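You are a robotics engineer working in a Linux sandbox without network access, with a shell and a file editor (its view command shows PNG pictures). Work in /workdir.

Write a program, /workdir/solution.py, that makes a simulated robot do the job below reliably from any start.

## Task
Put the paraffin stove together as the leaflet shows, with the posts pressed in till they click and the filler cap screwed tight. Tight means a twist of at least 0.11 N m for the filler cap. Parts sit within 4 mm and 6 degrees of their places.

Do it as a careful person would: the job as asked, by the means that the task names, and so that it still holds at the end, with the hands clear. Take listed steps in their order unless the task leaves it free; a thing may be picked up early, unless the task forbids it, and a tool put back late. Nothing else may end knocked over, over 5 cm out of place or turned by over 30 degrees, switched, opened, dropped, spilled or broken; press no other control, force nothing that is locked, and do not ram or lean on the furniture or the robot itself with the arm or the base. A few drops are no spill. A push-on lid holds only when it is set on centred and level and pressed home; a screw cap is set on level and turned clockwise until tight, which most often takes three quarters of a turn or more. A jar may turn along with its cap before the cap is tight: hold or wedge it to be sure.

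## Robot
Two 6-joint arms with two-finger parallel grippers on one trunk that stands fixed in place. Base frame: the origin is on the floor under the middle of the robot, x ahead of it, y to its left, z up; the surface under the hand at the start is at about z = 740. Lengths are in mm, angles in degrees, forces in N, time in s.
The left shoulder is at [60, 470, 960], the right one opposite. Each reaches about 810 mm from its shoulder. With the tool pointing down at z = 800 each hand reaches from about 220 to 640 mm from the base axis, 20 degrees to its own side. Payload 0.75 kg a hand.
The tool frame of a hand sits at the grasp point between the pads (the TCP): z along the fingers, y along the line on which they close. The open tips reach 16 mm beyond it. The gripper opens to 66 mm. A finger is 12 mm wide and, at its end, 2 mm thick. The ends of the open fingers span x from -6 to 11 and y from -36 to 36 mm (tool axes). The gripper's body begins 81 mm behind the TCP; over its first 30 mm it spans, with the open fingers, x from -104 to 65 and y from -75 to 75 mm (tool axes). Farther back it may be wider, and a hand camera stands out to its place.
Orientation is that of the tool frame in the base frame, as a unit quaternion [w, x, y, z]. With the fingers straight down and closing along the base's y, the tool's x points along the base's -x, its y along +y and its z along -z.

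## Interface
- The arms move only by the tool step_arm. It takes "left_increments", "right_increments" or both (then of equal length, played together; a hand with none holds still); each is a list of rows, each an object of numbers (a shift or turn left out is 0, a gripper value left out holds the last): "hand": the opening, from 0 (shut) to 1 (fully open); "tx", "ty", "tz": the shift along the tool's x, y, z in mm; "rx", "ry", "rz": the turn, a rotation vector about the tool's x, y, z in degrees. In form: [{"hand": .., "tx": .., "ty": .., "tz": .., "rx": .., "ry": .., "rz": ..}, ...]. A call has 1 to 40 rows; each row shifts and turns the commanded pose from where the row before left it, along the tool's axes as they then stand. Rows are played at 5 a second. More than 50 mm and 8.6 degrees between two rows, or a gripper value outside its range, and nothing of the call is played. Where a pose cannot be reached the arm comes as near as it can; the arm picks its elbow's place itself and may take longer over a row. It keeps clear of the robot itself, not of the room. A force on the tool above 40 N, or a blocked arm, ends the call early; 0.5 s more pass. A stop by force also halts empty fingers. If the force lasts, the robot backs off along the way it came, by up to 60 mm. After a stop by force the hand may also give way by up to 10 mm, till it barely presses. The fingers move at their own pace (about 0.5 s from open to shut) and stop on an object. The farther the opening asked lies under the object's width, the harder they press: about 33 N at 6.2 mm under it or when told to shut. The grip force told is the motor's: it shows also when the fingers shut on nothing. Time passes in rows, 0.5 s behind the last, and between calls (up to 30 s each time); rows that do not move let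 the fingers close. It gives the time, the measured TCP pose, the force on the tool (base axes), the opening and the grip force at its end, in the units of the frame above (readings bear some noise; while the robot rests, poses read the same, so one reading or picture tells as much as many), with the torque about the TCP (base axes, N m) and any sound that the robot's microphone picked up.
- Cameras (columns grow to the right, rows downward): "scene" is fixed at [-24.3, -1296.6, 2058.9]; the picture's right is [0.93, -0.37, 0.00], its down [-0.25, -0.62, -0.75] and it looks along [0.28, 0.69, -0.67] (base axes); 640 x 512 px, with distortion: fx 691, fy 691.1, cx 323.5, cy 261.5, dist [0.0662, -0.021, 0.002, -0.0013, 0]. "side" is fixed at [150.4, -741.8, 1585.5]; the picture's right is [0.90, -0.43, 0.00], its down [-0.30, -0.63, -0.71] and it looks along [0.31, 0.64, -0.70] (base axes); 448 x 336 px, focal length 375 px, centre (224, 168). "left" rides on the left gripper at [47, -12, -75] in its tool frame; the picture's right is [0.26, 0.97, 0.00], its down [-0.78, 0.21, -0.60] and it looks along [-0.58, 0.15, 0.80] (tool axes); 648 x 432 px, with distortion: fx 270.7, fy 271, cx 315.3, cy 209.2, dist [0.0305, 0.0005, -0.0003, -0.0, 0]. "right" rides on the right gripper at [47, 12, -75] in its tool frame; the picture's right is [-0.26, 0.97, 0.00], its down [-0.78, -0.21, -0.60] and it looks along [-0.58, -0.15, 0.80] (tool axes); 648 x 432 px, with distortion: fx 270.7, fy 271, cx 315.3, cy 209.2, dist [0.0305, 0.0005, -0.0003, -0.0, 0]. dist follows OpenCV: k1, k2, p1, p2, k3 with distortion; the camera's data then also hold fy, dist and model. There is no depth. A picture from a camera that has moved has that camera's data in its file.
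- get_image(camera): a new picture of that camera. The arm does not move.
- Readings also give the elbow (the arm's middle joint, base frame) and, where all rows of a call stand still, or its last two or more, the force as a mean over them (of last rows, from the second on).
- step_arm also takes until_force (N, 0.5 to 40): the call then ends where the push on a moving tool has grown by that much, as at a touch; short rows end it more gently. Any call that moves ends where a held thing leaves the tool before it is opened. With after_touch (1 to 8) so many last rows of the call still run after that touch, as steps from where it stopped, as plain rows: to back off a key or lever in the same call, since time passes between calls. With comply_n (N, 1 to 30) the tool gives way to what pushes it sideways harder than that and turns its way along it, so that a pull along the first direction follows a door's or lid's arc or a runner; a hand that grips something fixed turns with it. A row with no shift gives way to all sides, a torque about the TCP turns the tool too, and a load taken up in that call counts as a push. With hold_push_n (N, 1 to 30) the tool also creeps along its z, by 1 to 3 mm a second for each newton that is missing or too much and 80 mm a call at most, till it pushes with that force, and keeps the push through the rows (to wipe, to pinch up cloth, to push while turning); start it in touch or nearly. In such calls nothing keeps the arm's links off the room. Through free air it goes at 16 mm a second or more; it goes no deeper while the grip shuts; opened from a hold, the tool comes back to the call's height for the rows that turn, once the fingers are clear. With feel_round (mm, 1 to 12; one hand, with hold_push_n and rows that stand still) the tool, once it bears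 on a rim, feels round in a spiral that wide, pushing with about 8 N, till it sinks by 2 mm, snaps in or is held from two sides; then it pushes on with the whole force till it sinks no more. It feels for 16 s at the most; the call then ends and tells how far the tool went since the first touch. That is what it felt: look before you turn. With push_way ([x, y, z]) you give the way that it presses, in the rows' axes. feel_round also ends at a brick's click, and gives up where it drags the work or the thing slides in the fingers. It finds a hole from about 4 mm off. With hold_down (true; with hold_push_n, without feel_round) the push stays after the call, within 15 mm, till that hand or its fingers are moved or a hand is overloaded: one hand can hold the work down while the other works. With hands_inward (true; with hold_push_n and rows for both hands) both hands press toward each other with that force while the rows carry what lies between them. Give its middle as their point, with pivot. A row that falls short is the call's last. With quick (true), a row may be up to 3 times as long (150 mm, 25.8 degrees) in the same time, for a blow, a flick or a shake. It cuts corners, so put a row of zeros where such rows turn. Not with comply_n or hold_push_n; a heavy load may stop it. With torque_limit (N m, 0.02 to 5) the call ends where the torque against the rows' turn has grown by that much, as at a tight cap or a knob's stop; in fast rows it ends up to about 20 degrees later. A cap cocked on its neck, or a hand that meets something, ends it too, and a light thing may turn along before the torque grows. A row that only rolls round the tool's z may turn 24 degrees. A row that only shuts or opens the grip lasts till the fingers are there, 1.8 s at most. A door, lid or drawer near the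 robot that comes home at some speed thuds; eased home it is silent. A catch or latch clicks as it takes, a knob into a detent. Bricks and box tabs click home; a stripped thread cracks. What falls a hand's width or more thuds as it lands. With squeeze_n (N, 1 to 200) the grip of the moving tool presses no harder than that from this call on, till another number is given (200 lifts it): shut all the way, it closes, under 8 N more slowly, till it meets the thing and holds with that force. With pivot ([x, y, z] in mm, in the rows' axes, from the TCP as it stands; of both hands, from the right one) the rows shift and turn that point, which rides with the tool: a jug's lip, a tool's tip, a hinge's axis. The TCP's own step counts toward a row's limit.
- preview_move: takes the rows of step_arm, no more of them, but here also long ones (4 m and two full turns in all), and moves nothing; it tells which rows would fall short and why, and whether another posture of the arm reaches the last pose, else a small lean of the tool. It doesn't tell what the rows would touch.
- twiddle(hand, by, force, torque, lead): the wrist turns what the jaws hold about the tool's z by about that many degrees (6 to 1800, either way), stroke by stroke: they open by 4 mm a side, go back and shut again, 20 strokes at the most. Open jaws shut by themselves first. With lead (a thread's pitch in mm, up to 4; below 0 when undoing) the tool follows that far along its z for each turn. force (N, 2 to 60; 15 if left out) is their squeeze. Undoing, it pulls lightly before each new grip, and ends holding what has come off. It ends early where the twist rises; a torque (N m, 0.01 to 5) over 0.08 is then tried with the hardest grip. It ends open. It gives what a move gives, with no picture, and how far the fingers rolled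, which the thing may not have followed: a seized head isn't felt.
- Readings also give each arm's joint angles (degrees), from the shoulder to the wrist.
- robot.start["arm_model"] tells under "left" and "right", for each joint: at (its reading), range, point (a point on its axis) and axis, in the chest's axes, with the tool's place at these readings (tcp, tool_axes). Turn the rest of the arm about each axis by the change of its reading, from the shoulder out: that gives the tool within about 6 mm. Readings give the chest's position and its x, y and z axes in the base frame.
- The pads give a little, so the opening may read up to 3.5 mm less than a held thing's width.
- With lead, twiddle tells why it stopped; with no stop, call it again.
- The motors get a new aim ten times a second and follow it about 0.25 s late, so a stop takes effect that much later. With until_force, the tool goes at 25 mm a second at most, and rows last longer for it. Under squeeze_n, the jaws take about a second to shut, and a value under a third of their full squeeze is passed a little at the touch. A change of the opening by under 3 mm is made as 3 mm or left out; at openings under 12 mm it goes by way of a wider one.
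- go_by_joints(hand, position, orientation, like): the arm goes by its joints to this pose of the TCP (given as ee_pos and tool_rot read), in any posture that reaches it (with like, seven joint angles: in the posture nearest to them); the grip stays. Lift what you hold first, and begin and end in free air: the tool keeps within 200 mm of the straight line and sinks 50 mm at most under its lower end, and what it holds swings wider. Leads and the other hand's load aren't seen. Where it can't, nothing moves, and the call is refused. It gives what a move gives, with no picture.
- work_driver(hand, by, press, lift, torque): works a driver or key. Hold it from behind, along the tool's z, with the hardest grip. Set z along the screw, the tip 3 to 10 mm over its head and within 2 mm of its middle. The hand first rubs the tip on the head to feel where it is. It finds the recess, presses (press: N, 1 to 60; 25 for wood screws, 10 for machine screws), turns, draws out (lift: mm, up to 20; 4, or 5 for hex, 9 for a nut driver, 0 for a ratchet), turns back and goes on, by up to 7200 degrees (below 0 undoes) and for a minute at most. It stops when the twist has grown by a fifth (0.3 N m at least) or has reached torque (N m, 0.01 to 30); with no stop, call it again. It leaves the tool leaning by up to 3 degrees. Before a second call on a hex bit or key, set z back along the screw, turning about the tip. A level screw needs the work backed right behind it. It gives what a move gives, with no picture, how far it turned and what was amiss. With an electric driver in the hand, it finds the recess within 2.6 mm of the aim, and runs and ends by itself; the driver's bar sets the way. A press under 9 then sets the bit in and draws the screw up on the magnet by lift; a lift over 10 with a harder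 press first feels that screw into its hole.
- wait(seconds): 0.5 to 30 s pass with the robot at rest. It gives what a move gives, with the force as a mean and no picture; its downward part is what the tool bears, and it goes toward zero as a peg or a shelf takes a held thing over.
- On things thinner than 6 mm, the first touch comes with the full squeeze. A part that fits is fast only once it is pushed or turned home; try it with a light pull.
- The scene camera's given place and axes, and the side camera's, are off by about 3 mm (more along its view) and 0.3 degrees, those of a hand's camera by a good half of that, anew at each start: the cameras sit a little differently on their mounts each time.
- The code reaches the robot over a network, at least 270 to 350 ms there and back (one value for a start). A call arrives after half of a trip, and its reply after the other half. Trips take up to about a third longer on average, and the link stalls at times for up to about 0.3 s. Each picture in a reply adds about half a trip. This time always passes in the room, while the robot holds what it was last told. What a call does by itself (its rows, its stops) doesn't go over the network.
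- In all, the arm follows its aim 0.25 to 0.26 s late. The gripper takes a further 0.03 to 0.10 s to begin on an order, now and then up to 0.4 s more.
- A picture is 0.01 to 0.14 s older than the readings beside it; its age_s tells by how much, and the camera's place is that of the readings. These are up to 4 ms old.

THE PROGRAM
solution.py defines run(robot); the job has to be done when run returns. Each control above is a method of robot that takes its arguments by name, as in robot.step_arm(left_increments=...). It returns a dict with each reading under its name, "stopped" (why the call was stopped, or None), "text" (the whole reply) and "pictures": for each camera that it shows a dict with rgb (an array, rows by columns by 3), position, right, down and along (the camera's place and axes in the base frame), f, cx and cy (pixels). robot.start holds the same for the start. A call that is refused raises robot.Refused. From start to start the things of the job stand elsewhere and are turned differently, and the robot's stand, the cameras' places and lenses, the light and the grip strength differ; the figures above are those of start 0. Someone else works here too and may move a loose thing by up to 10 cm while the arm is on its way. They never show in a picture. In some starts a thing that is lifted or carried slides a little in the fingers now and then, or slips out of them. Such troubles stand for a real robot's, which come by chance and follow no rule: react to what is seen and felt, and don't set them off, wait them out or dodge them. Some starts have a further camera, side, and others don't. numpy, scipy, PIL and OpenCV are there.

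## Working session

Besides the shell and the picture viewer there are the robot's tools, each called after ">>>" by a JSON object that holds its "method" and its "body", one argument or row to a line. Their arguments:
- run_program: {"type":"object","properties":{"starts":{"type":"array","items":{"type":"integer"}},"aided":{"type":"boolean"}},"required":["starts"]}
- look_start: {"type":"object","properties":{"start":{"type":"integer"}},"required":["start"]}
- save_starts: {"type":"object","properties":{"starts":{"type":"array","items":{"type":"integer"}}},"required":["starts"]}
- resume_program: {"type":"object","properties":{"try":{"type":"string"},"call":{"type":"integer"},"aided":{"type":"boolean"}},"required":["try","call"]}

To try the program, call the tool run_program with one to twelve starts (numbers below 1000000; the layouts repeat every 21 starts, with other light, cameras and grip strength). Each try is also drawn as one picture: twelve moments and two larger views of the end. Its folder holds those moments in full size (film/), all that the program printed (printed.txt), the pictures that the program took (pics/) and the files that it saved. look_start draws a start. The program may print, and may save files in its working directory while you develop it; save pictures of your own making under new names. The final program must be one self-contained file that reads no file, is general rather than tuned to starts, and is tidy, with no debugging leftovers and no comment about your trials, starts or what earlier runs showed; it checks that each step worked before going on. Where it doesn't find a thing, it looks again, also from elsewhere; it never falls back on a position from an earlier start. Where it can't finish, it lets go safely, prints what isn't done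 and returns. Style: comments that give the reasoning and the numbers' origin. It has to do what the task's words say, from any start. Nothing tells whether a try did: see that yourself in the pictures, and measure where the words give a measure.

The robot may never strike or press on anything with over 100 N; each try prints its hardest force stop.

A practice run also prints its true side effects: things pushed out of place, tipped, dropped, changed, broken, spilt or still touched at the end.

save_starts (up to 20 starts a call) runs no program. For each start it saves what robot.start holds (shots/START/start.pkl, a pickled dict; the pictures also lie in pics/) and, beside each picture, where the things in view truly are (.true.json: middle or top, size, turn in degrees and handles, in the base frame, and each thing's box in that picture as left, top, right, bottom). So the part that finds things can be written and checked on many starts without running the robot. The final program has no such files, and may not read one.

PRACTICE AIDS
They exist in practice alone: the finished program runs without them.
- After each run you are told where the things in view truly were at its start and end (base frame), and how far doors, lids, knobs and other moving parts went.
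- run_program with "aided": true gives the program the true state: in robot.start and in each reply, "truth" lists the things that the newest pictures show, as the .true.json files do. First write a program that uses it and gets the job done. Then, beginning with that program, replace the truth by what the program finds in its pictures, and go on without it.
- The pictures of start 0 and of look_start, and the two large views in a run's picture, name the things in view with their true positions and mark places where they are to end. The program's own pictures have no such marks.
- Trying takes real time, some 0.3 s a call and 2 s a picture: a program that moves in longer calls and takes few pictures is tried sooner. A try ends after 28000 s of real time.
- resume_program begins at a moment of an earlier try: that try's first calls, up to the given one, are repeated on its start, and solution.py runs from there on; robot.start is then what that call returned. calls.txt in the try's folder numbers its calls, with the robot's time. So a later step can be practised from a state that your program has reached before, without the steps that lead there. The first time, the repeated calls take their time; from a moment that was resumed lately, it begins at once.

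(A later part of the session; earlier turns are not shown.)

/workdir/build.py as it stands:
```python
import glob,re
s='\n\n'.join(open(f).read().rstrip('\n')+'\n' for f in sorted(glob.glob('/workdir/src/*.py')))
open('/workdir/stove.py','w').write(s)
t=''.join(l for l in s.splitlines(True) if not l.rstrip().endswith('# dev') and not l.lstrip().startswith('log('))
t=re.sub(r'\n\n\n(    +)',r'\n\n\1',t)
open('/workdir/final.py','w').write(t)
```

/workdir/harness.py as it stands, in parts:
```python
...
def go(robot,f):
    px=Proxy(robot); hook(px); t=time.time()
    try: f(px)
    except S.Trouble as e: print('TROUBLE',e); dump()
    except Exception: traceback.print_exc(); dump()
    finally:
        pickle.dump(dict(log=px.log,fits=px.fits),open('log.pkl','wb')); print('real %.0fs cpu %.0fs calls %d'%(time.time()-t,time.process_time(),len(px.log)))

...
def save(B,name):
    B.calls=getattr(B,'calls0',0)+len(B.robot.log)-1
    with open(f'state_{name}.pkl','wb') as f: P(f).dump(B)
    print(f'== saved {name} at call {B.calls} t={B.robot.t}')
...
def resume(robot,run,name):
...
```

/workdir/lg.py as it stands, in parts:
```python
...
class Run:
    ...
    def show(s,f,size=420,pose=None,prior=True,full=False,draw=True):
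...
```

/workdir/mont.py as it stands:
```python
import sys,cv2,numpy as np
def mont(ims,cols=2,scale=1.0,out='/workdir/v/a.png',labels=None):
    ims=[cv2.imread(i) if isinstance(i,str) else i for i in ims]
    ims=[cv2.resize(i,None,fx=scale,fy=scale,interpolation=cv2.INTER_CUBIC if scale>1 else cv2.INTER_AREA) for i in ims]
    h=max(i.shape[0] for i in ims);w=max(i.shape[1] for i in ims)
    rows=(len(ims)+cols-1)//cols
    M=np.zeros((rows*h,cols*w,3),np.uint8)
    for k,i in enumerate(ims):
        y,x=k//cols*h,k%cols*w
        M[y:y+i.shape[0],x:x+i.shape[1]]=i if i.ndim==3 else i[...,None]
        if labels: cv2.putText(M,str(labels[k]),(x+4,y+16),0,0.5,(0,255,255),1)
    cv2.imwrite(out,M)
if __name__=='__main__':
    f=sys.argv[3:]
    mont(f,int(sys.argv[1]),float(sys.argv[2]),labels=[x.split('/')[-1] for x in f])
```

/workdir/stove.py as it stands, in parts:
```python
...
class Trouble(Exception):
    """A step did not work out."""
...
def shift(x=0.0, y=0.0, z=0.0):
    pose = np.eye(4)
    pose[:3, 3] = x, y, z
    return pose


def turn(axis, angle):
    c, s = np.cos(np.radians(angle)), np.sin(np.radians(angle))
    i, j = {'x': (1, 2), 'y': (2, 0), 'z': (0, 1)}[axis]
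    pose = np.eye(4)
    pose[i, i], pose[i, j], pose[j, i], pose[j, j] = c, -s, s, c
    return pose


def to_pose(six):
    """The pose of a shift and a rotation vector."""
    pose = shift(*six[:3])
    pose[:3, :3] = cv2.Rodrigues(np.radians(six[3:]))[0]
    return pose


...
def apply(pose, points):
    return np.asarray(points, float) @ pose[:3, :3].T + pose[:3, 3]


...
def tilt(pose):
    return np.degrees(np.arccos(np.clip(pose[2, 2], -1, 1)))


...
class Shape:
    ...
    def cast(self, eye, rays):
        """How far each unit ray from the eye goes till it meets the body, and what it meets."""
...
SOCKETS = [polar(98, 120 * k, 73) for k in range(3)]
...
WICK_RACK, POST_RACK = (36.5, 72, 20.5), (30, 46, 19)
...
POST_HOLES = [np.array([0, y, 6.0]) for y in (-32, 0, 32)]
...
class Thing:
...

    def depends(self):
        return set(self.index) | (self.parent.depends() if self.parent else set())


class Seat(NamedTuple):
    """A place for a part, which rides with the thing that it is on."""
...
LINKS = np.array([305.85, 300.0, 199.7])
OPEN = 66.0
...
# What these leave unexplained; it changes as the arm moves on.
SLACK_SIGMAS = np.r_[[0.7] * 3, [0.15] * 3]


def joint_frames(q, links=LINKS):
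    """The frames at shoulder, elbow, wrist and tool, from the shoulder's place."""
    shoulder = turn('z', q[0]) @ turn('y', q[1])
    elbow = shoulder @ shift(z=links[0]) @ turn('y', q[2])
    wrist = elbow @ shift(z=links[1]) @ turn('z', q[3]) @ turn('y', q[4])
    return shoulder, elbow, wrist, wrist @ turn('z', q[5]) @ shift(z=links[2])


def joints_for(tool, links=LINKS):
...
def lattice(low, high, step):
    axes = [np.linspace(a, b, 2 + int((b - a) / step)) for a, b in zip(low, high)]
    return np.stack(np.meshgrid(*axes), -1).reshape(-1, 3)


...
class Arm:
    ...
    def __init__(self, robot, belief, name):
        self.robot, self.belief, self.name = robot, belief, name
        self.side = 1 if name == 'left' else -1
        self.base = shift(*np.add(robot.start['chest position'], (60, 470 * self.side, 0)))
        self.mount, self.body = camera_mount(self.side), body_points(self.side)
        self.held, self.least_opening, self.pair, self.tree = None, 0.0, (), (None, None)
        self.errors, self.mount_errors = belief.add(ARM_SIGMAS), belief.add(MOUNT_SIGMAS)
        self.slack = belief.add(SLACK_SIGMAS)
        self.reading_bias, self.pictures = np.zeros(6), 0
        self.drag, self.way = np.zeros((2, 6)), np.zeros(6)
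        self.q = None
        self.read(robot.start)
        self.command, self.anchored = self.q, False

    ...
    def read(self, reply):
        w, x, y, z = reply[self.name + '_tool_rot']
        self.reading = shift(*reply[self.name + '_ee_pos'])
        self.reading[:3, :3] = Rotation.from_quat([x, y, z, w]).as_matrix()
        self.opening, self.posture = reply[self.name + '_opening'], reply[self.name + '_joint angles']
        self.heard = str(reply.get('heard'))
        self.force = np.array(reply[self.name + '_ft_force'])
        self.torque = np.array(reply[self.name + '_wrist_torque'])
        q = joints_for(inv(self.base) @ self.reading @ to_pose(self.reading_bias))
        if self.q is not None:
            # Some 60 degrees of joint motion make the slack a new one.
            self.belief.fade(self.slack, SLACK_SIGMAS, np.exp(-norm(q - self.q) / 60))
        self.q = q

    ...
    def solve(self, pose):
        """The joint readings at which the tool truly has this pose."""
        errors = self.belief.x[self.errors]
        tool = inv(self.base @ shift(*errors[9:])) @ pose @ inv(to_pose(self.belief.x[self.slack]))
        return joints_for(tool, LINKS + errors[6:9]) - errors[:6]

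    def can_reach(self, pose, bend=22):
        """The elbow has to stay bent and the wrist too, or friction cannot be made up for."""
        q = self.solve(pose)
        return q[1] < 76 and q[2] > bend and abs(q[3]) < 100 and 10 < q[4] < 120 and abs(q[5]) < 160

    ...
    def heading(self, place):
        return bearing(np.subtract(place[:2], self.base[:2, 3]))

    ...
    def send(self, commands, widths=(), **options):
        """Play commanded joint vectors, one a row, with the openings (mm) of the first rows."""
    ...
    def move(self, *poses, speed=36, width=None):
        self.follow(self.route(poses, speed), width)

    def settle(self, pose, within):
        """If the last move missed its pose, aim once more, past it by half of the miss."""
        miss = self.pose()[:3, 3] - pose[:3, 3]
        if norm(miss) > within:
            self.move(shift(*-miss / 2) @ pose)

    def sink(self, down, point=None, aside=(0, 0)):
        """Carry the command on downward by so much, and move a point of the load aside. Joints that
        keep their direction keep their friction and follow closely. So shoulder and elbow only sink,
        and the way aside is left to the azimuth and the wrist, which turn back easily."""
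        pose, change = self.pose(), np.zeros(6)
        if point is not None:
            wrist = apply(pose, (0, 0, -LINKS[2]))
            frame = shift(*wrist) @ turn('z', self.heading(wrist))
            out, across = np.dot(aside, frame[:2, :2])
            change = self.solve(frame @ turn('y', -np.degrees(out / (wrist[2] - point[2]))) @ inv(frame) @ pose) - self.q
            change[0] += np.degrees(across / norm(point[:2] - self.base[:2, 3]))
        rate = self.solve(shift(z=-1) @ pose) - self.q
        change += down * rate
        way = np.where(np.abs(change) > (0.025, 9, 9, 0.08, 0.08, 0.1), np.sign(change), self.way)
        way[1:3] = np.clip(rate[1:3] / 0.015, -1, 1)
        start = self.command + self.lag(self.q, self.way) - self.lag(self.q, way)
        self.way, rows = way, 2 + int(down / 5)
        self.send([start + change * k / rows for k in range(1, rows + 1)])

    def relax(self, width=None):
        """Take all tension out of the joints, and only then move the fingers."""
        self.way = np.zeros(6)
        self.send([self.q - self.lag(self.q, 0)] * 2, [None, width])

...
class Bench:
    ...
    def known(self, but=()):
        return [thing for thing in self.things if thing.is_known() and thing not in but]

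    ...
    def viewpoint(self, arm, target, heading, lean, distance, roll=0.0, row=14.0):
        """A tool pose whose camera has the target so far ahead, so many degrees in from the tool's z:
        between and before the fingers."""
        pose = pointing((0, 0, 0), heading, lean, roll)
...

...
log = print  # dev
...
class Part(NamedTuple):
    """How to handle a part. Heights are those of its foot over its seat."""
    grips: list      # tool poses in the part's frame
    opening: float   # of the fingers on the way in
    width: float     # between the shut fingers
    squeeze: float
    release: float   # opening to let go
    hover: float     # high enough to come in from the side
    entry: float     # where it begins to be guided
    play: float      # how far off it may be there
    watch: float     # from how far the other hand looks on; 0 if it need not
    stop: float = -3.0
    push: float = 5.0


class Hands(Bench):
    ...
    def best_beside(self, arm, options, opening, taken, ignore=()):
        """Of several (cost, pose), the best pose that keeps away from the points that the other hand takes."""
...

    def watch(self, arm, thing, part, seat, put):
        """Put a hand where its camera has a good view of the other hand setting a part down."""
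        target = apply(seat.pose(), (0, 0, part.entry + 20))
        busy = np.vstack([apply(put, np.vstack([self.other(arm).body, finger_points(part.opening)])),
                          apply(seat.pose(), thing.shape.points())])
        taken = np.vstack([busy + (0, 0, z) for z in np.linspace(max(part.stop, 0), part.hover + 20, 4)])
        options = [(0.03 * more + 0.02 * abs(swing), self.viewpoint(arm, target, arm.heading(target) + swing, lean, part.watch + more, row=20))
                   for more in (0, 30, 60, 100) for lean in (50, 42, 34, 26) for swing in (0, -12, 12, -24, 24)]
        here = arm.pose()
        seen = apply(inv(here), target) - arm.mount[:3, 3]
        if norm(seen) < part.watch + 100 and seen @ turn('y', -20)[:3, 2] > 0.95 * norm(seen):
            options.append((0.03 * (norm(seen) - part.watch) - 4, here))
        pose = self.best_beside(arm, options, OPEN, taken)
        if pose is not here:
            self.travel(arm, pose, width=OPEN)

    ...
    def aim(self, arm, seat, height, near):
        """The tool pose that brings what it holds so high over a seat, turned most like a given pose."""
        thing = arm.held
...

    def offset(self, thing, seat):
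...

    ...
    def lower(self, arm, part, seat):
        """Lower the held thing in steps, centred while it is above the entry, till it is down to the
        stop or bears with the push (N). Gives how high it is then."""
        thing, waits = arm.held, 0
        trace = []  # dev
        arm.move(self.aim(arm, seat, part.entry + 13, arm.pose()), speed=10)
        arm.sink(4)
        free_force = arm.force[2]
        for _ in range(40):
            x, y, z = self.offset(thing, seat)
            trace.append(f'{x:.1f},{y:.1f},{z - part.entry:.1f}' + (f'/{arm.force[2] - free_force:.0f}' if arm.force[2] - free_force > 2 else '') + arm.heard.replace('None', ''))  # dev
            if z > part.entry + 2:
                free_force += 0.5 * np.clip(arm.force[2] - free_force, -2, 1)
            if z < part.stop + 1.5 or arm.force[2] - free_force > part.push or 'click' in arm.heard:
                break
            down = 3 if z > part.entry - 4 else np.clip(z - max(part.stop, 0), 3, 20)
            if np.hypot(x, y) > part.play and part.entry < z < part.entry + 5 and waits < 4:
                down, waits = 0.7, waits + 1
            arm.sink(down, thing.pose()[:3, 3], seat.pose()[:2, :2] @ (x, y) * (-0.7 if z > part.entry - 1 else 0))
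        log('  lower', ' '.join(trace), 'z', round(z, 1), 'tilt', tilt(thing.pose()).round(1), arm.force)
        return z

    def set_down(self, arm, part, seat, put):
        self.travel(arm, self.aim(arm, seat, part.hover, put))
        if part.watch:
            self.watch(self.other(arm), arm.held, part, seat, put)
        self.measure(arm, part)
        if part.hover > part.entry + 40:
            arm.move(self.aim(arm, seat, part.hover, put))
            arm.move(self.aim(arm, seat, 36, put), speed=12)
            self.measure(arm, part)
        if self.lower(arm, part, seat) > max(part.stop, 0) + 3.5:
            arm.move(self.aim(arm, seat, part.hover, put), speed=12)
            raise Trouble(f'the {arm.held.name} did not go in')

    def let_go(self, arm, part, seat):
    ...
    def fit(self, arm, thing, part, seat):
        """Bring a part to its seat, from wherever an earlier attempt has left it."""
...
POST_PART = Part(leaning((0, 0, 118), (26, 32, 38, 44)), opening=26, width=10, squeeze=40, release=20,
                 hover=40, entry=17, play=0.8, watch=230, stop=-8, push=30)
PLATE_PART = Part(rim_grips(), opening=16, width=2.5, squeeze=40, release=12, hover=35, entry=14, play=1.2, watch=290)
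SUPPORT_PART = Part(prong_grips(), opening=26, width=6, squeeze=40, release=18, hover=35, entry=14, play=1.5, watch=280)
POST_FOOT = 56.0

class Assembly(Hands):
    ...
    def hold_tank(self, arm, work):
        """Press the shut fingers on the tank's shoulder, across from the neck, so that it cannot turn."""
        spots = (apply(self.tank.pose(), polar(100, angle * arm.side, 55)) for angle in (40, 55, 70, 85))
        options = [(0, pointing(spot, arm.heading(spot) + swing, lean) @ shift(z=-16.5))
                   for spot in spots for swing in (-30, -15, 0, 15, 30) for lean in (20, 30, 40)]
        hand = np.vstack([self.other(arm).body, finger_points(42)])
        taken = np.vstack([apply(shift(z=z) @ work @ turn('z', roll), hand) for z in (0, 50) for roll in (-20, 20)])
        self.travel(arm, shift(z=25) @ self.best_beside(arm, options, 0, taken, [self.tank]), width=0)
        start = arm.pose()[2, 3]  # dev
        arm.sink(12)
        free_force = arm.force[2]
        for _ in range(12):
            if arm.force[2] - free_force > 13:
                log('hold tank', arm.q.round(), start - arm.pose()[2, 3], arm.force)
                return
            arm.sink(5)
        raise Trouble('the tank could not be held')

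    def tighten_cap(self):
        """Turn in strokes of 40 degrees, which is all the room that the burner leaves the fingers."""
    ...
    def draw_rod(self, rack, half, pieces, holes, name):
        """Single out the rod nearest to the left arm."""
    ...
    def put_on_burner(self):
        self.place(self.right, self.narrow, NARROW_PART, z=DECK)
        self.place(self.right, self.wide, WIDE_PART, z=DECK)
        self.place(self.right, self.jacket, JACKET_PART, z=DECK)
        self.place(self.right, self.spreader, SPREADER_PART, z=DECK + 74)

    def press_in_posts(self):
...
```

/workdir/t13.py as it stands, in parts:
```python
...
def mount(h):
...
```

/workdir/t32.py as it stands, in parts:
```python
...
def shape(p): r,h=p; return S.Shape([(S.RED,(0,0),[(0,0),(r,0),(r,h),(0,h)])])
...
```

```bash
cd /workdir && ls runs | tail -3 && ls runs/027_start0 && cat solution.py && wc -l src/*.py
```

```text
025_start0
026_start0
027_start0
calls.txt
film
film.png
log.pkl
pics
printed.txt
solution.py
state_burner.pkl
import sys; sys.path.insert(0,'/workdir')
from harness import *
from stove import *
def f(robot):
    B=resume(robot,'019_start0','wicks')
    B.put_on_burner(); save(B,'burner')
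def run(robot): go(robot,f)
  163 src/a_geo.py
   56 src/b_parts.py
   76 src/c_belief.py
  259 src/d_arm.py
  271 src/e_vision.py
  165 src/f_bench.py
  332 src/g_hands.py
  130 src/h_steps.py
 1452 total
```

View /workdir/runs/027_start0/film.png

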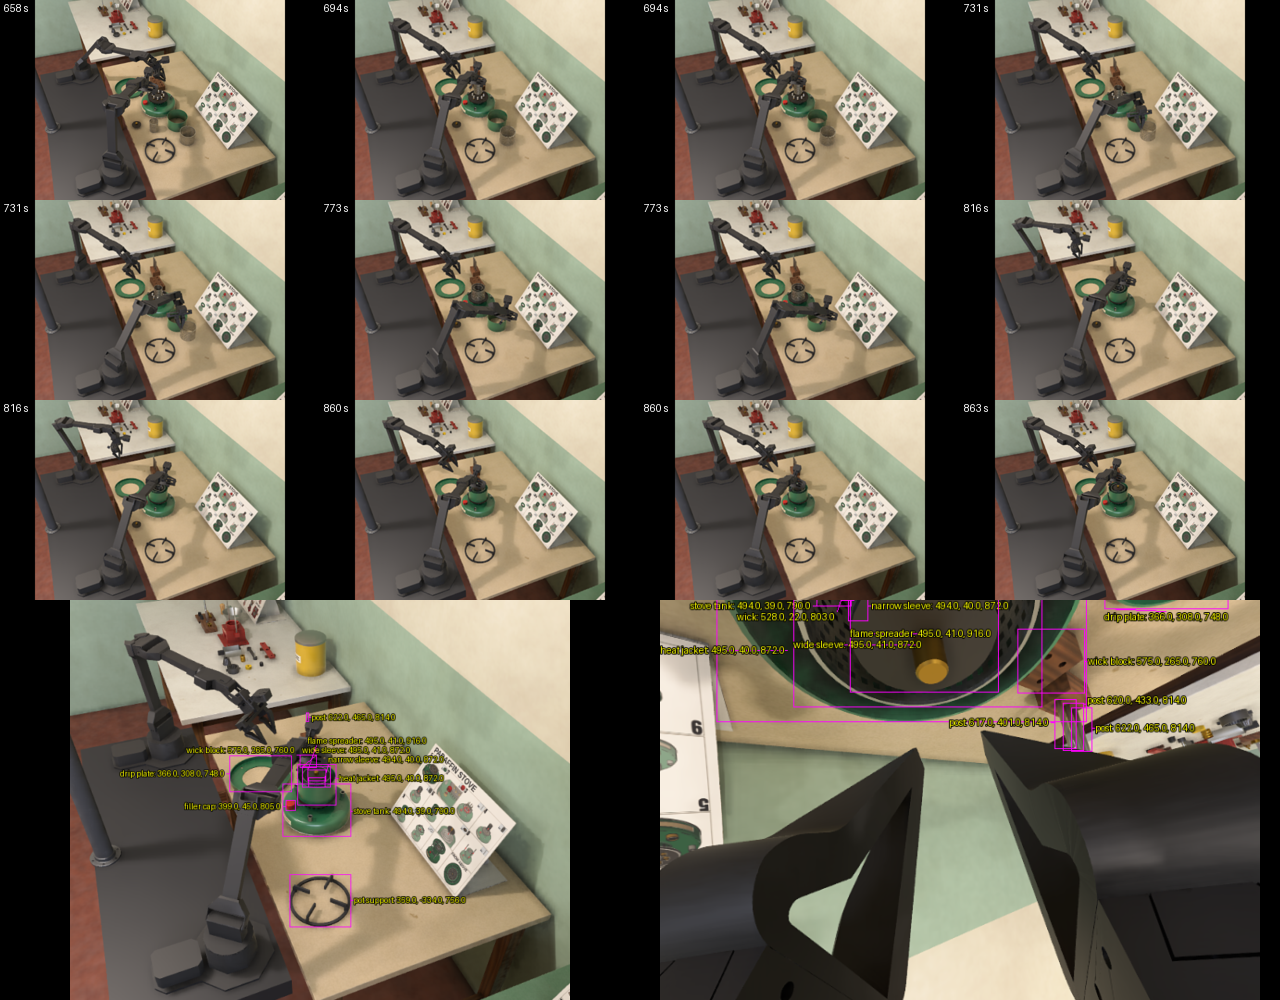

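```bash
cd /workdir && sed -i 's/z=DECK + 74/z=DECK + 73/' src/h_steps.py && python3 build.py; cat > solution.py <<'E'
import sys; sys.path.insert(0,'/workdir')
from harness import *
from stove import *
def f(robot):
    B=resume(robot,'027_start0','burner')
    holes=list(POST_HOLES); post=B.draw_rod(B.posts, POST_RACK, post_pieces, holes, 'post')
    B.fit(B.left,post,POST_PART._replace(stop=-20),Seat(B.tank,shift(*SOCKETS[0][:2],POST_FOOT)))
def run(robot): go(robot,f)
E
tail -2 runs/027_start0/calls.txt
```

```text
426 862.4 s get_image
427 863.0 s get_image
```

>>> {"method": "resume_program", "body": {
  "try": "027_start0",
  "call": 427,
  "aided": true
}}

```text
start 0: the program ran to its end; ended at 935 s after 40 calls; force stops 0; side effects: none; picture: runs/028_start0/film.png
truly, at the start (base frame, mm): stove tank middle [494.0, 38.0, 790.0], turned -94.0 degrees; wick middle [569.0, 321.0, 803.0], turned -96.0 degrees; wick middle [565.0, 287.0, 803.0], turned -96.0 degrees; wick middle [562.0, 253.0, 803.0], turned -96.0 degrees; wick middle [559.0, 219.0, 803.0], turned -96.0 degrees; wick middle [604.0, 317.0, 803.0], turned -96.0 degrees; wick middle [601.0, 283.0, 803.0], turned -96.0 degrees; wick middle [598.0, 249.0, 803.0], turned -96.0 degrees; wick middle [594.0, 216.0, 803.0], turned -96.0 degrees; narrow sleeve middle [385.0, -161.0, 780.0], turned -94.0 degrees; wide sleeve middle [548.0, -320.0, 780.0], turned -76.0 degrees; heat jacket middle [544.0, -176.0, 780.0], turned -90.0 degrees; flame spreader middle [292.0, -81.0, 752.0], turned -85.0 degrees; drip plate middle [366.0, 308.0, 748.0], turned -89.0 degrees; pot support middle [359.0, -334.0, 756.0], turned -92.0 degrees; post middle [622.0, 465.0, 814.0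], turned -95.0 degrees
truly, at the end (base frame, mm): stove tank middle [499.0, 38.0, 790.0], turned -96.0 degrees; narrow sleeve middle [498.0, 39.0, 872.0], turned 51.0 degrees; wide sleeve middle [499.0, 40.0, 872.0], turned 66.0 degrees; heat jacket middle [498.0, 37.0, 872.0], turned -99.0 degrees; flame spreader middle [498.0, 40.0, 916.0], turned 30.0 degrees; drip plate middle [366.0, 308.0, 748.0], turned -89.0 degrees; pot support middle [359.0, -334.0, 756.0], turned -92.0 degrees; post middle [596.0, 28.0, 863.0], turned -134.0 degrees; post middle [617.0, 401.0, 814.0], turned -95.0 degrees; filler cap middle [404.0, 47.0, 805.0], turned -4.0 degrees; wick block middle [575.0, 265.0, 760.0], turned -91.0 degrees; leaflet middle [836.0, -268.0, 873.0], turned -89.0 degrees; post block middle [620.0, 433.0, 760.0], turned -95.0 degrees
plan post left 2.8 38.0 [-2. 40. 85. -8. 19.  2.] [-38.  62.  34.   0.  48. -11.]
grasp [ 6.11 -0.68  4.47] opening 8.5 [0.63, 0.57]
making room for left
held post [-2.85  0.14  0.56  0.05  0.4  -0.08] [0.37, 0.0, 0.54, 0.58] [501.12  38.73  -3.93]
  [20] !! step_arm None ['heard: snap']
  [28] !! step_arm None ['heard: pop']
  [29] !! step_arm None ['heard: snap']
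  lower 0.3,0.3,1.4 0.0,0.5,-2.3 -0.6,0.4,-6.3 2.3,-1.4,-13.5/9 3.4,-1.9,-13.7/8 4.0,-2.6,-13.8/8 4.0,-3.2,-14.1/10snap 3.9,-3.4,-14.1/13 4.3,-3.3,-14.3/15 4.9,-3.9,-14.3/16 5.3,-4.6,-14.2/18 6.5,-5.6,-14.4/16 7.0,-5.9,-14.5/18 7.4,-6.7,-14.4/20 9.9,-7.2,-14.8/16pop 10.2,-7.5,-14.7/19snap 10.9,-8.2,-14.8/24 11.1,-8.5,-14.7/23 11.7,-9.0,-14.7/28 12.4,-9.6,-14.5/26 13.4,-9.9,-14.3/27 14.8,-10.7,-14.3/30 15.4,-11.4,-14.2/33 z 2.8 tilt 5.1 [-6.3  6.4 34.3]
check post [  0.45   0.44   0.34   0.02   0.18 -30.55] [0.28, 0.0, 0.38, 0.47]
real 161s cpu 4s calls 41
```

```bash
cd /workdir && cat > t38.py <<'E'
from lg import *
import sys
from scipy.spatial.transform import Rotation as Ro
R=Run(sys.argv[1]); L=R.log; H=sys.argv[4] if len(sys.argv)>4 else 'left'
def rd(r,n=H):
    w,x,y,z=r[n+'_tool_rot']; T=S.shift(*r[n+'_ee_pos']); T[:3,:3]=Ro.from_quat([x,y,z,w]).as_matrix(); return T
base=S.shift(60,470 if H=='left' else -470,960.2)
import pickle
cmd=rd(L[0][2]); rows=[]
class A: drag=np.zeros((2,6))
for i,(n,kw,r) in enumerate(L):
    if n=='go_by_joints' and kw['hand']==H:
        w,x,y,z=kw['orientation']; cmd=S.shift(*kw['position']); cmd[:3,:3]=Ro.from_quat([x,y,z,w]).as_matrix()
    if n=='step_arm' and H+'_increments' in kw:
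        for row in kw[H+'_increments']:
            cmd=cmd@S.to_pose(np.array([row.get(k,0) for k in('tx','ty','tz','rx','ry','rz')]))
        q=S.joints_for(S.inv(base)@rd(r)); c=S.joints_for(S.inv(base)@cmd)
        J=np.array([(S.joint_frames(q+1e-3*e)[-1]-S.joint_frames(q)[-1])[:3,3] for e in np.eye(6)]).T*1e3*180/np.pi/1000
        F=np.array(r[H+'_ft_force'])
        if int(sys.argv[2])<=i<int(sys.argv[3]): print(i,len(kw[H+'_increments']),'q',q,'q-c-lag',q-c-S.Arm.lag(A,q,0),'JtF',J.T@F,F,r[H+'_wrist_torque'],r.get('heard') or '')
E
python3 t38.py 028 0 41 left
```

```text
2 22 q [-1.5  31.25 91.16 -7.94 21.64  1.92] q-c-lag [-0.19 -0.68 -0.89 -1.32  0.15  0.67] JtF [-0.35 -0.21 -0.41 -0.06 -0.16  0.  ] [ 0.9 -0.7  0.3] [-0.02, 0.0, -0.02] 
4 6 q [-1.59 40.59 85.14 -7.46 18.08  1.37] q-c-lag [-0.15 -0.72 -0.98 -1.05  0.41  0.36] JtF [-0.23 -0.89 -1.14 -0.04 -0.47  0.  ] [ 2.1 -0.5  1.2] [0.0, 0.14, -0.04] 
5 4 q [-1.71 40.43 85.69 -6.92 18.37  0.78] q-c-lag [-0.23 -0.36 -0.61 -0.58  0.43 -0.09] JtF [ 0.01  0.21 -0.02  0.   -0.04  0.  ] [ 0.6  0.  -0.5] [0.03, 0.05, -0.01] 
6 1 q [-1.73 40.4  85.68 -7.23 18.3   1.04] q-c-lag [-0.25 -0.39 -0.62 -0.9   0.36  0.16] JtF [-0.12 -0.17  0.02 -0.01  0.04  0.  ] [-0.5 -0.2  0.4] [0.0, -0.02, 0.03] 
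7 9 q [-1.66 36.38 82.81 -7.52 25.83  1.67] q-c-lag [-0.04 -0.36 -0.82 -1.93  0.24  1.47] JtF [-0.69  0.54  0.06 -0.1  -0.03  0.  ] [ 1.1 -1.3 -1.1] [-0.03, 0.05, 0.0] 
9 26 q [-38.25  62.26  27.85  -0.67  55.28  -9.29] q-c-lag [ 0.06 -0.07 -2.21 -0.15  1.04  0.16] JtF [ 0.03 -0.73 -1.23  0.   -0.96  0.  ] [ 4.1 -3.2  0.9] [0.02, 0.09, -0.01] 
13 4 q [-38.34  60.83  33.37  -0.26  50.96  -9.35] q-c-lag [-0.01 -0.17 -1.45  0.18  0.66  0.  ] JtF [ 0.01  0.87  0.15  0.   -0.21  0.  ] [ 1.8 -1.4 -1.4] [-0.05, 0.03, -0.01] 
14 2 q [-38.34  61.03  33.4   -0.33  50.59  -9.33] q-c-lag [-0.01 -1.4  -2.5   0.07  1.26  0.09] JtF [-0.73 -0.86 -0.73 -0.17 -0.34  0.  ] [ 0.3 -1.6  1.2] [0.08, 0.07, -0.01] 
15 2 q [-38.33  61.02  34.13  -0.35  49.87  -9.31] q-c-lag [ 0.03 -1.5  -2.19  0.02  1.03  0.16] JtF [-0.37 -0.77 -0.84 -0.08 -0.48  0.  ] [ 1.4 -1.8  1. ] [0.06, 0.05, -0.01] 
16 2 q [-38.36  60.99  34.92  -0.33  49.1   -9.33] q-c-lag [ 0.   -1.61 -1.79  0.01  0.74  0.19] JtF [ 0.06 -0.46 -0.46  0.01 -0.25  0.  ] [ 0.9 -0.6  0.6] [0.05, -0.02, 0.01] 
17 4 q [-38.25  61.12  36.43  -0.3   46.6  -10.01] q-c-lag [ 0.12 -1.86 -1.64 -0.08 -0.04  0.02] JtF [-0.12 -7.13 -5.3  -0.03 -2.1   0.  ] [ 4.4 -3.7 10. ] [0.1, 0.4, -0.03] 
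18 2 q [-38.27  61.17  36.48  -0.17  46.26 -10.06] q-c-lag [ 0.09 -1.96 -1.98  0.01  0.17  0.02] JtF [ 0.33 -6.45 -4.65  0.07 -1.77  0.  ] [ 3.7 -2.3  9.1] [0.13, 0.22, -0.01] 
19 2 q [-38.27  61.11  36.7   -0.19  45.85 -10.05] q-c-lag [ 0.09 -2.16 -2.13 -0.04  0.26  0.09] JtF [ 0.49 -6.79 -4.64  0.1  -1.63  0.  ] [ 2.8 -1.3  9.7] [0.16, 0.12, 0.04] 
20 2 q [-38.3   60.97  37.13   0.01  45.38 -10.76] q-c-lag [ 0.06 -2.44 -2.05  0.12  0.28 -0.57] JtF [ 0.57 -7.77 -4.25  0.12 -0.93  0.  ] [-1.7  2.4 11.6] [0.03, 0.54, -0.04] snap
21 2 q [-38.28  60.91  37.26  -0.15  45.26 -10.66] q-c-lag [ 0.09 -2.64 -2.24 -0.09  0.62 -0.41] JtF [-0.   -9.46 -5.87 -0.01 -1.74  0.  ] [ 0.5 -0.4 13.8] [0.26, 0.83, 0.0] 
22 2 q [-38.25  61.01  37.1   -0.17  45.32 -10.62] q-c-lag [ 0.11 -2.67 -2.73 -0.14  1.13 -0.33] JtF [ -0.04 -10.73  -6.3   -0.01  -1.66   0.  ] [-1.1  0.8 15.8] [0.28, 0.98, -0.01] 
23 2 q [-38.24  60.94  37.34  -0.19  44.91 -10.61] q-c-lag [ 0.12 -2.88 -2.81 -0.2   1.18 -0.26] JtF [  0.3  -11.86  -6.69   0.05  -1.6    0.  ] [-2.2  2.3 17.6] [0.23, 1.1, -0.07] 
24 2 q [-38.22  60.7   37.93  -0.23  44.21 -10.89] q-c-lag [ 0.14 -3.24 -2.54 -0.27  0.93 -0.49] JtF [  0.72 -12.9   -7.58   0.14  -2.02   0.  ] [-0.7  1.9 19. ] [0.25, 1.26, -0.06] 
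25 2 q [-38.18  60.67  38.21  -0.42  43.54 -10.6 ] q-c-lag [ 0.19 -3.41 -2.57 -0.51  0.72 -0.15] JtF [  0.43 -11.82  -7.13   0.07  -2.03   0.  ] [ 0.   0.8 17.3] [0.34, 0.78, 0.25] 
26 2 q [-38.2   60.69  38.25  -0.29  43.38 -10.8 ] q-c-lag [ 0.17 -3.54 -2.84 -0.41  1.01 -0.31] JtF [  0.46 -12.91  -7.12   0.08  -1.64   0.  ] [-3.1  3.3 19.2] [0.21, 1.19, -0.01] 
27 2 q [-38.18  60.51  38.72  -0.3   42.78 -11.14] q-c-lag [ 0.18 -3.86 -2.68 -0.46  0.85 -0.59] JtF [  0.96 -14.48  -8.27   0.18  -2.1    0.  ] [-1.8  3.2 21.4] [0.34, 1.45, -0.01] 
28 2 q [-38.19  60.63  38.8   -0.13  42.06 -10.56] q-c-lag [ 0.17 -3.89 -2.89 -0.32  0.58  0.04] JtF [  0.32 -11.48  -7.07   0.06  -2.12   0.  ] [ 0.5  0.2 16.7] [0.2, 0.38, 0.07] pop
29 2 q [-38.22  60.59  38.91   0.02  41.88 -10.78] q-c-lag [ 0.14 -4.08 -3.08 -0.21  0.84 -0.13] JtF [ -0.02 -13.76  -7.64  -0.    -1.83   0.  ] [-3.6  2.8 20.4] [0.36, 0.69, 0.16] snap
30 2 q [-38.18  60.48  39.3   -0.14  41.27 -10.74] q-c-lag [ 0.19 -4.33 -2.99 -0.41  0.67 -0.04] JtF [  0.57 -16.8   -9.3    0.1   -2.23   0.  ] [-4.   4.2 24.9] [0.34, 1.09, 0.01] 
31 2 q [-38.17  60.4   39.51  -0.18  41.   -10.83] q-c-lag [ 0.2  -4.57 -3.07 -0.49  0.84 -0.07] JtF [  0.88 -16.21  -8.41   0.16  -1.68   0.  ] [-6.2  6.5 24.3] [0.09, 1.06, -0.25] 
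32 2 q [-38.14  60.43  39.51  -0.23  40.81 -10.89] q-c-lag [ 0.23 -4.7  -3.35 -0.58  1.09 -0.08] JtF [  1.08 -19.35 -10.42   0.19  -2.35   0.  ] [-5.6  6.4 28.8] [0.4, 1.26, -0.07] 
33 2 q [-38.13  60.38  39.7   -0.27  40.39 -10.83] q-c-lag [ 0.24 -4.9  -3.45 -0.66  1.11  0.03] JtF [  0.64 -17.98  -9.59   0.11  -2.12   0.  ] [-6.   5.9 26.8] [0.39, 1.19, -0.08] 
34 2 q [-38.14  60.37  39.81  -0.07  40.05 -11.04] q-c-lag [ 0.23 -5.07 -3.62 -0.5   1.21 -0.12] JtF [  1.23 -19.21 -10.26   0.22  -2.29   0.  ] [-5.9  6.9 28.6] [0.35, 1.46, -0.26] 
35 2 q [-38.13  60.36  40.    -0.05  39.48 -11.  ] q-c-lag [ 0.24 -5.23 -3.71 -0.52  1.08 -0.03] JtF [  0.71 -20.98 -11.41   0.13  -2.7    0.  ] [-6.1  6.1 31.1] [0.36, 1.53, -0.22] 
36 2 q [-38.08  60.28  40.3   -0.28  38.94 -10.8 ] q-c-lag [ 0.3  -5.47 -3.69 -0.8   0.98  0.23] JtF [  0.79 -23.18 -12.72   0.12  -3.09   0.  ] [-6.3  6.4 34.3] [0.22, 1.69, -0.43] 
37 3 q [-37.9   60.23  39.44  -0.94  39.47  -9.97] q-c-lag [ 0.1  -1.12 -2.   -0.31  1.12  0.29] JtF [0.42 0.5  1.06 0.08 0.72 0.  ] [-3.1  3.2 -0.4] [-0.01, -0.07, 0.0] 
38 8 q [-37.88  59.6   32.71  -1.99  46.8   -8.4 ] q-c-lag [-0.07 -0.18 -2.12 -0.23  0.66  0.4 ] JtF [ 0.33 -0.38 -0.84  0.06 -0.65  0.  ] [ 3.3 -2.   0.5] [0.1, 0.07, 0.0] 
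```

```bash
cd /workdir && python3 - <<'E'
from lg import *
R=Run('028'); F=[f for f in R.fits if f['name']=='post']
print([(f['n'],f['arm'],f['change'].round(1),np.sqrt(np.diag(S.inv(f['info']+1e-6*np.eye(6))))[:3].round(1)) for f in F])
mont([R.show(f,size=520,prior=False,draw=d) for d in (True,False) for f in (F[1],F[2],F[3])],3)
E
```

```text
[(1, 'left', array([-0. ,  0.2, -0.3,  0.1, -0.3,  0. ]), array([3.8, 0.4, 1.7])), (2, 'right', array([ 2.3,  1.1,  0.9,  0.6,  0.3, -0. ]), array([10. , 29.6, 16. ])), (3, 'left', array([ 0. , -1.2,  0.4, -0.7,  0.1,  0. ]), array([  4.5,  12.4, 999.9])), (4, 'right', array([-0. ,  0.1,  0.5, -0. ,  0.2,  0. ]), array([ 9.5, 29.7,  3.7])), (5, 'left', array([ 0.3,  1.2, -0.3,  0. ,  0. ,  0. ]), array([3.9, 0.7, 1.5]))]
```

View /workdir/v/a.png

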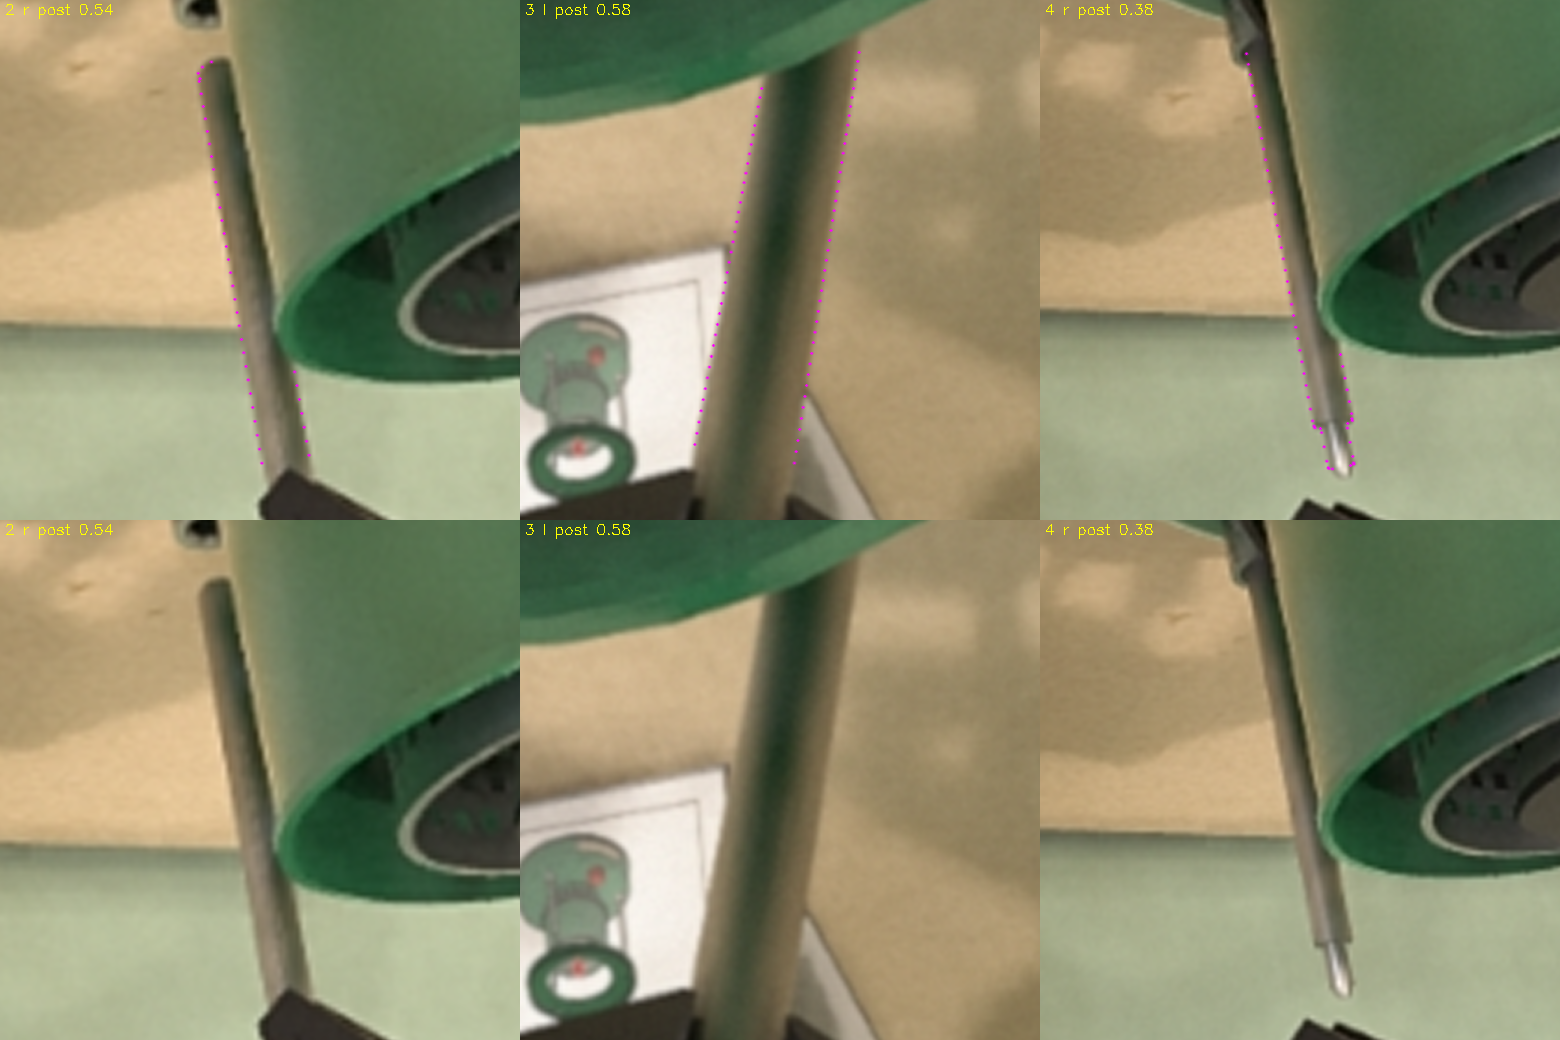

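```bash
cd /workdir && cat > ed.py <<'E'
def sub(f,a,b,n=1):
    f='/workdir/src/'+[x for x in __import__('os').listdir('/workdir/src') if x.startswith(f) and x.endswith('.py')][0]
    s=open(f).read(); assert s.count(a)==n,(f,a,s.count(a)); open(f,'w').write(s.replace(a,b))
E
python3 - <<'E'
from ed import sub
sub('d',"""    def sink(self, down, point=None, aside=(0, 0)):
        \"\"\"Carry the command on downward by so much, and move a point of the load aside. Joints that
        keep their direction keep their friction and follow closely. So shoulder and elbow only sink,
        and the way aside is left to the azimuth and the wrist, which turn back easily.\"\"\"
        pose, change = self.pose(), np.zeros(6)
        if point is not None:
            wrist = apply(pose, (0, 0, -LINKS[2]))
            frame = shift(*wrist) @ turn('z', self.heading(wrist))
            out, across = np.dot(aside, frame[:2, :2])
            change = self.solve(frame @ turn('y', -np.degrees(out / (wrist[2] - point[2]))) @ inv(frame) @ pose) - self.q
            change[0] += np.degrees(across / norm(point[:2] - self.base[:2, 3]))
        rate = self.solve(shift(z=-1) @ pose) - self.q
        change += down * rate
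        way""","""    def sideways(self, point, aside):
        \"\"\"The change of azimuth and wrist that moves a point of the hand or its load aside.\"\"\"
        pose = self.pose()
        wrist = apply(pose, (0, 0, -LINKS[2]))
        frame = shift(*wrist) @ turn('z', self.heading(wrist))
        out, across = np.dot(aside, frame[:2, :2])
        change = self.solve(frame @ turn('y', -np.degrees(out / (wrist[2] - point[2]))) @ inv(frame) @ pose) - self.q
        change[0] += np.degrees(across / norm(point[:2] - self.base[:2, 3]))
        return change

    def sink(self, down, sideways=0):
        \"\"\"Carry the command on downward by so much. Joints that keep their direction keep their
        friction and follow closely. So shoulder and elbow only sink, and any way aside is left to
        the azimuth and the wrist, which turn back easily.\"\"\"
        rate = self.solve(shift(z=-1) @ self.pose()) - self.q
        change = down * rate + sideways
        way""")
sub('d',"""    def relax(self""","""    def press(self, force, point, sideways=0):
        \"\"\"Bear harder by so many newtons on a point. To sink on would tip the hand over, so each joint
        is given just the lead that makes its share of a plumb force.\"\"\"
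        local = apply(inv(self.pose()), point)
        levers = [(apply(self.pose(q=self.q + step), local)[2] - point[2]) / np.radians(1000) for step in np.eye(6)]
        change = -force * np.multiply(levers, COMPLIANCE) + sideways
        self.send([self.command + change / 2, self.command + change])

    def relax(self""")
sub('d',"""SLACK_SIGMAS = np.r_[[0.7] * 3, [0.15] * 3]
""","""SLACK_SIGMAS = np.r_[[0.7] * 3, [0.15] * 3]
# Degrees that each joint gives for a N m, measured by pressing.
COMPLIANCE = np.array([0, 0.17, 0.155, 1.5, 0.4, 1.5])
""")
sub('d',"""        self.heard = str(reply.get('heard'))
""","""        self.heard += str(reply.get('heard') or '') + ' '
""")
sub('d',"        self.q = None\n","        self.q, self.heard = None, ''\n")
sub('d',"""    def depends(self):
        return set(self.errors)""","""    def has_clicked(self):
        \"\"\"Whether a push fit has snapped home, and not popped out since.\"\"\"
        return max(self.heard.rfind('snap'), self.heard.rfind('click')) > self.heard.rfind('pop')

    def depends(self):
        return set(self.errors)""")
sub('d',"""        if norm(miss) > within:
""","""        log('miss', miss)
        if norm(miss) > within:
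""")
sub('g',"""        arm.sink(4)
        free_force = arm.force[2]
        for _ in range(40):
            x, y, z = self.offset(thing, seat)
            trace.append(f'{x:.1f},{y:.1f},{z - part.entry:.1f}' + (f'/{arm.force[2] - free_force:.0f}' if arm.force[2] - free_force > 2 else '') + arm.heard.replace('None', ''))  # dev
            if z > part.entry + 2:
                free_force += 0.5 * np.clip(arm.force[2] - free_force, -2, 1)
            if z < part.stop + 1.5 or arm.force[2] - free_force > part.push or 'click' in arm.heard:
                break
            down = 3 if z > part.entry - 4 else np.clip(z - max(part.stop, 0), 3, 20)
            if np.hypot(x, y) > part.play and part.entry < z < part.entry + 5 and waits < 4:
                down, waits = 0.7, waits + 1
            arm.sink(down, thing.pose()[:3, 3], seat.pose()[:2, :2] @ (x, y) * (-0.7 if z > part.entry - 1 else 0))
""","""        arm.sink(4)
        free_force = arm.force[2]
        for _ in range(40):
            x, y, z = self.offset(thing, seat)
            trace.append(f'{x:.1f},{y:.1f},{z - part.entry:.1f}' + (f'/{arm.force[2] - free_force:.0f}' if arm.force[2] - free_force > 2 else ''))  # dev
            if z > part.entry + 2:
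                free_force += 0.5 * np.clip(arm.force[2] - free_force, -2, 1)
            if z < part.stop + 1.5 or arm.force[2] - free_force > 4.5:
                break
            down = 3 if z > part.entry - 4 else np.clip(z - max(part.stop, 3), 3, 20)
            if np.hypot(x, y) > part.play and part.entry < z < part.entry + 5 and waits < 4:
                down, waits = 0.7, waits + 1
            arm.sink(down, arm.sideways(thing.pose()[:3, 3], seat.pose()[:2, :2] @ (x, y) * (-0.7 if z > part.entry - 1 else -0.4)))
""")
sub('g',"""        stop or bears with the push (N). Gives how high it is then.\"\"\"""","""        stop or meets resistance. Gives how high it is then.\"\"\"""")
sub('g',"""    def set_down(self, arm, part, seat, put):
""","""    def bear_down(self, arm, point, force, done=lambda: False):
        \"\"\"Press down by degrees, up to this reading, keeping the TCP over a point.\"\"\"
        for _ in range(20):
            if done() or arm.force[2] > force:
                return
            tcp = arm.pose()[:3, 3]
            log('   press', tcp - point, tilt(arm.pose()).round(1), arm.force, arm.heard.split())
            arm.press(4, tcp, arm.sideways(tcp, 0.5 * (point - tcp)[:2]))

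    def set_down(self, arm, part, seat, put):
""")
sub('g',"""        if self.lower(arm, part, seat) > max(part.stop, 0) + 3.5:
            arm.move(self.aim(arm, seat, part.hover, put), speed=12)
            raise Trouble(f'the {arm.held.name} did not go in')
""","""        arm.heard = ''
        if self.lower(arm, part, seat) > max(part.stop, 0) + (9 if part.push else 4):
            arm.move(self.aim(arm, seat, part.hover, put), speed=12)
            raise Trouble(f'the {arm.held.name} did not go in')
        if part.push:
            self.bear_down(arm, self.aim(arm, seat, 0, put)[:3, 3], part.push, arm.has_clicked)
            log('pressed', arm.force, self.offset(arm.held, seat), arm.heard.split())
""")
sub('g',"    push: float = 5.0\n","    push: float = 0.0\n")
sub('g',"""        options = [(0.03 * more + 0.02 * abs(swing), self.viewpoint(arm, target, arm.heading(target) + swing, lean, part.watch + more, row=20))
                   for more in (0, 30, 60, 100) for lean in (50, 42, 34, 26) for swing in (0, -12, 12, -24, 24)]
""","""        options = [(0.03 * more + 0.02 * abs(swing), self.viewpoint(arm, target, arm.heading(target) + swing, lean, part.watch + more, row=20))
                   for more in (0, 30, 60, 100) for lean in (50, 42, 34, 26) for swing in (0, -12, 12, -24, 24, -36, 36)]
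""")
sub('g',"""        pose = self.best_beside(arm, options, OPEN, taken)
""","""        wanted = apply(shift(z=part.hover) @ seat.pose(), lattice((-12, -12, 0), (12, 12, thing.shape.top), 40))
        options = [(cost + 12 * self.hidden(apply(pose, arm.mount[:3, 3]), wanted), pose) for cost, pose in options if arm.can_reach(pose)]
        pose = self.best_beside(arm, options, OPEN, taken)
""")
sub('g',"""    def watch(self""","""    def hidden(self, eye, points):
        \"\"\"The share of these points that the stove hides from an eye.\"\"\"
        distance = norm(points - eye, axis=1)
        rays = (points - eye) / distance[:, None]
        depths = [thing.shape.cast(apply(inv(thing.pose()), eye), rays @ thing.pose()[:3, :3])[0]
                  for thing in self.known() if thing is self.tank or (thing.parent is self.tank and thing.shape.radius > 40)]
        return np.mean(np.min(depths, axis=0) < distance)

    def watch(self""")
sub('h',"""        start = arm.pose()[2, 3]  # dev
        arm.sink(12)
        free_force = arm.force[2]
        for _ in range(12):
            if arm.force[2] - free_force > 13:
                log('hold tank', arm.q.round(), start - arm.pose()[2, 3], arm.force)
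                return
            arm.sink(5)
        raise Trouble('the tank could not be held')
""","""        start = arm.pose()[2, 3]  # dev
        arm.sink(10)
        free_force = arm.force[2]
        for _ in range(10):
            if arm.force[2] - free_force < 4:
                arm.sink(4)
        self.bear_down(arm, arm.pose()[:3, 3], free_force + 14)
        log('hold tank', arm.q.round(), start - arm.pose()[2, 3], arm.force)
        if arm.force[2] < free_force + 10:
            raise Trouble('the tank could not be held')
""")
sub('h',"POST_FOOT = 56.0","POST_FOOT = 55.5")
sub('h',"entry=17, play=0.8, watch=230, stop=-8, push=30","entry=18, play=0.8, watch=230, stop=-8, push=30")
E
python3 build.py; cat > solution.py <<'E'
import sys; sys.path.insert(0,'/workdir')
from harness import *
from stove import *
def f(robot):
    B=resume(robot,'027_start0','burner')
    B.press_in_posts(); save(B,'posts')
def run(robot): go(robot,f)
E
```

```text
(no output)
```

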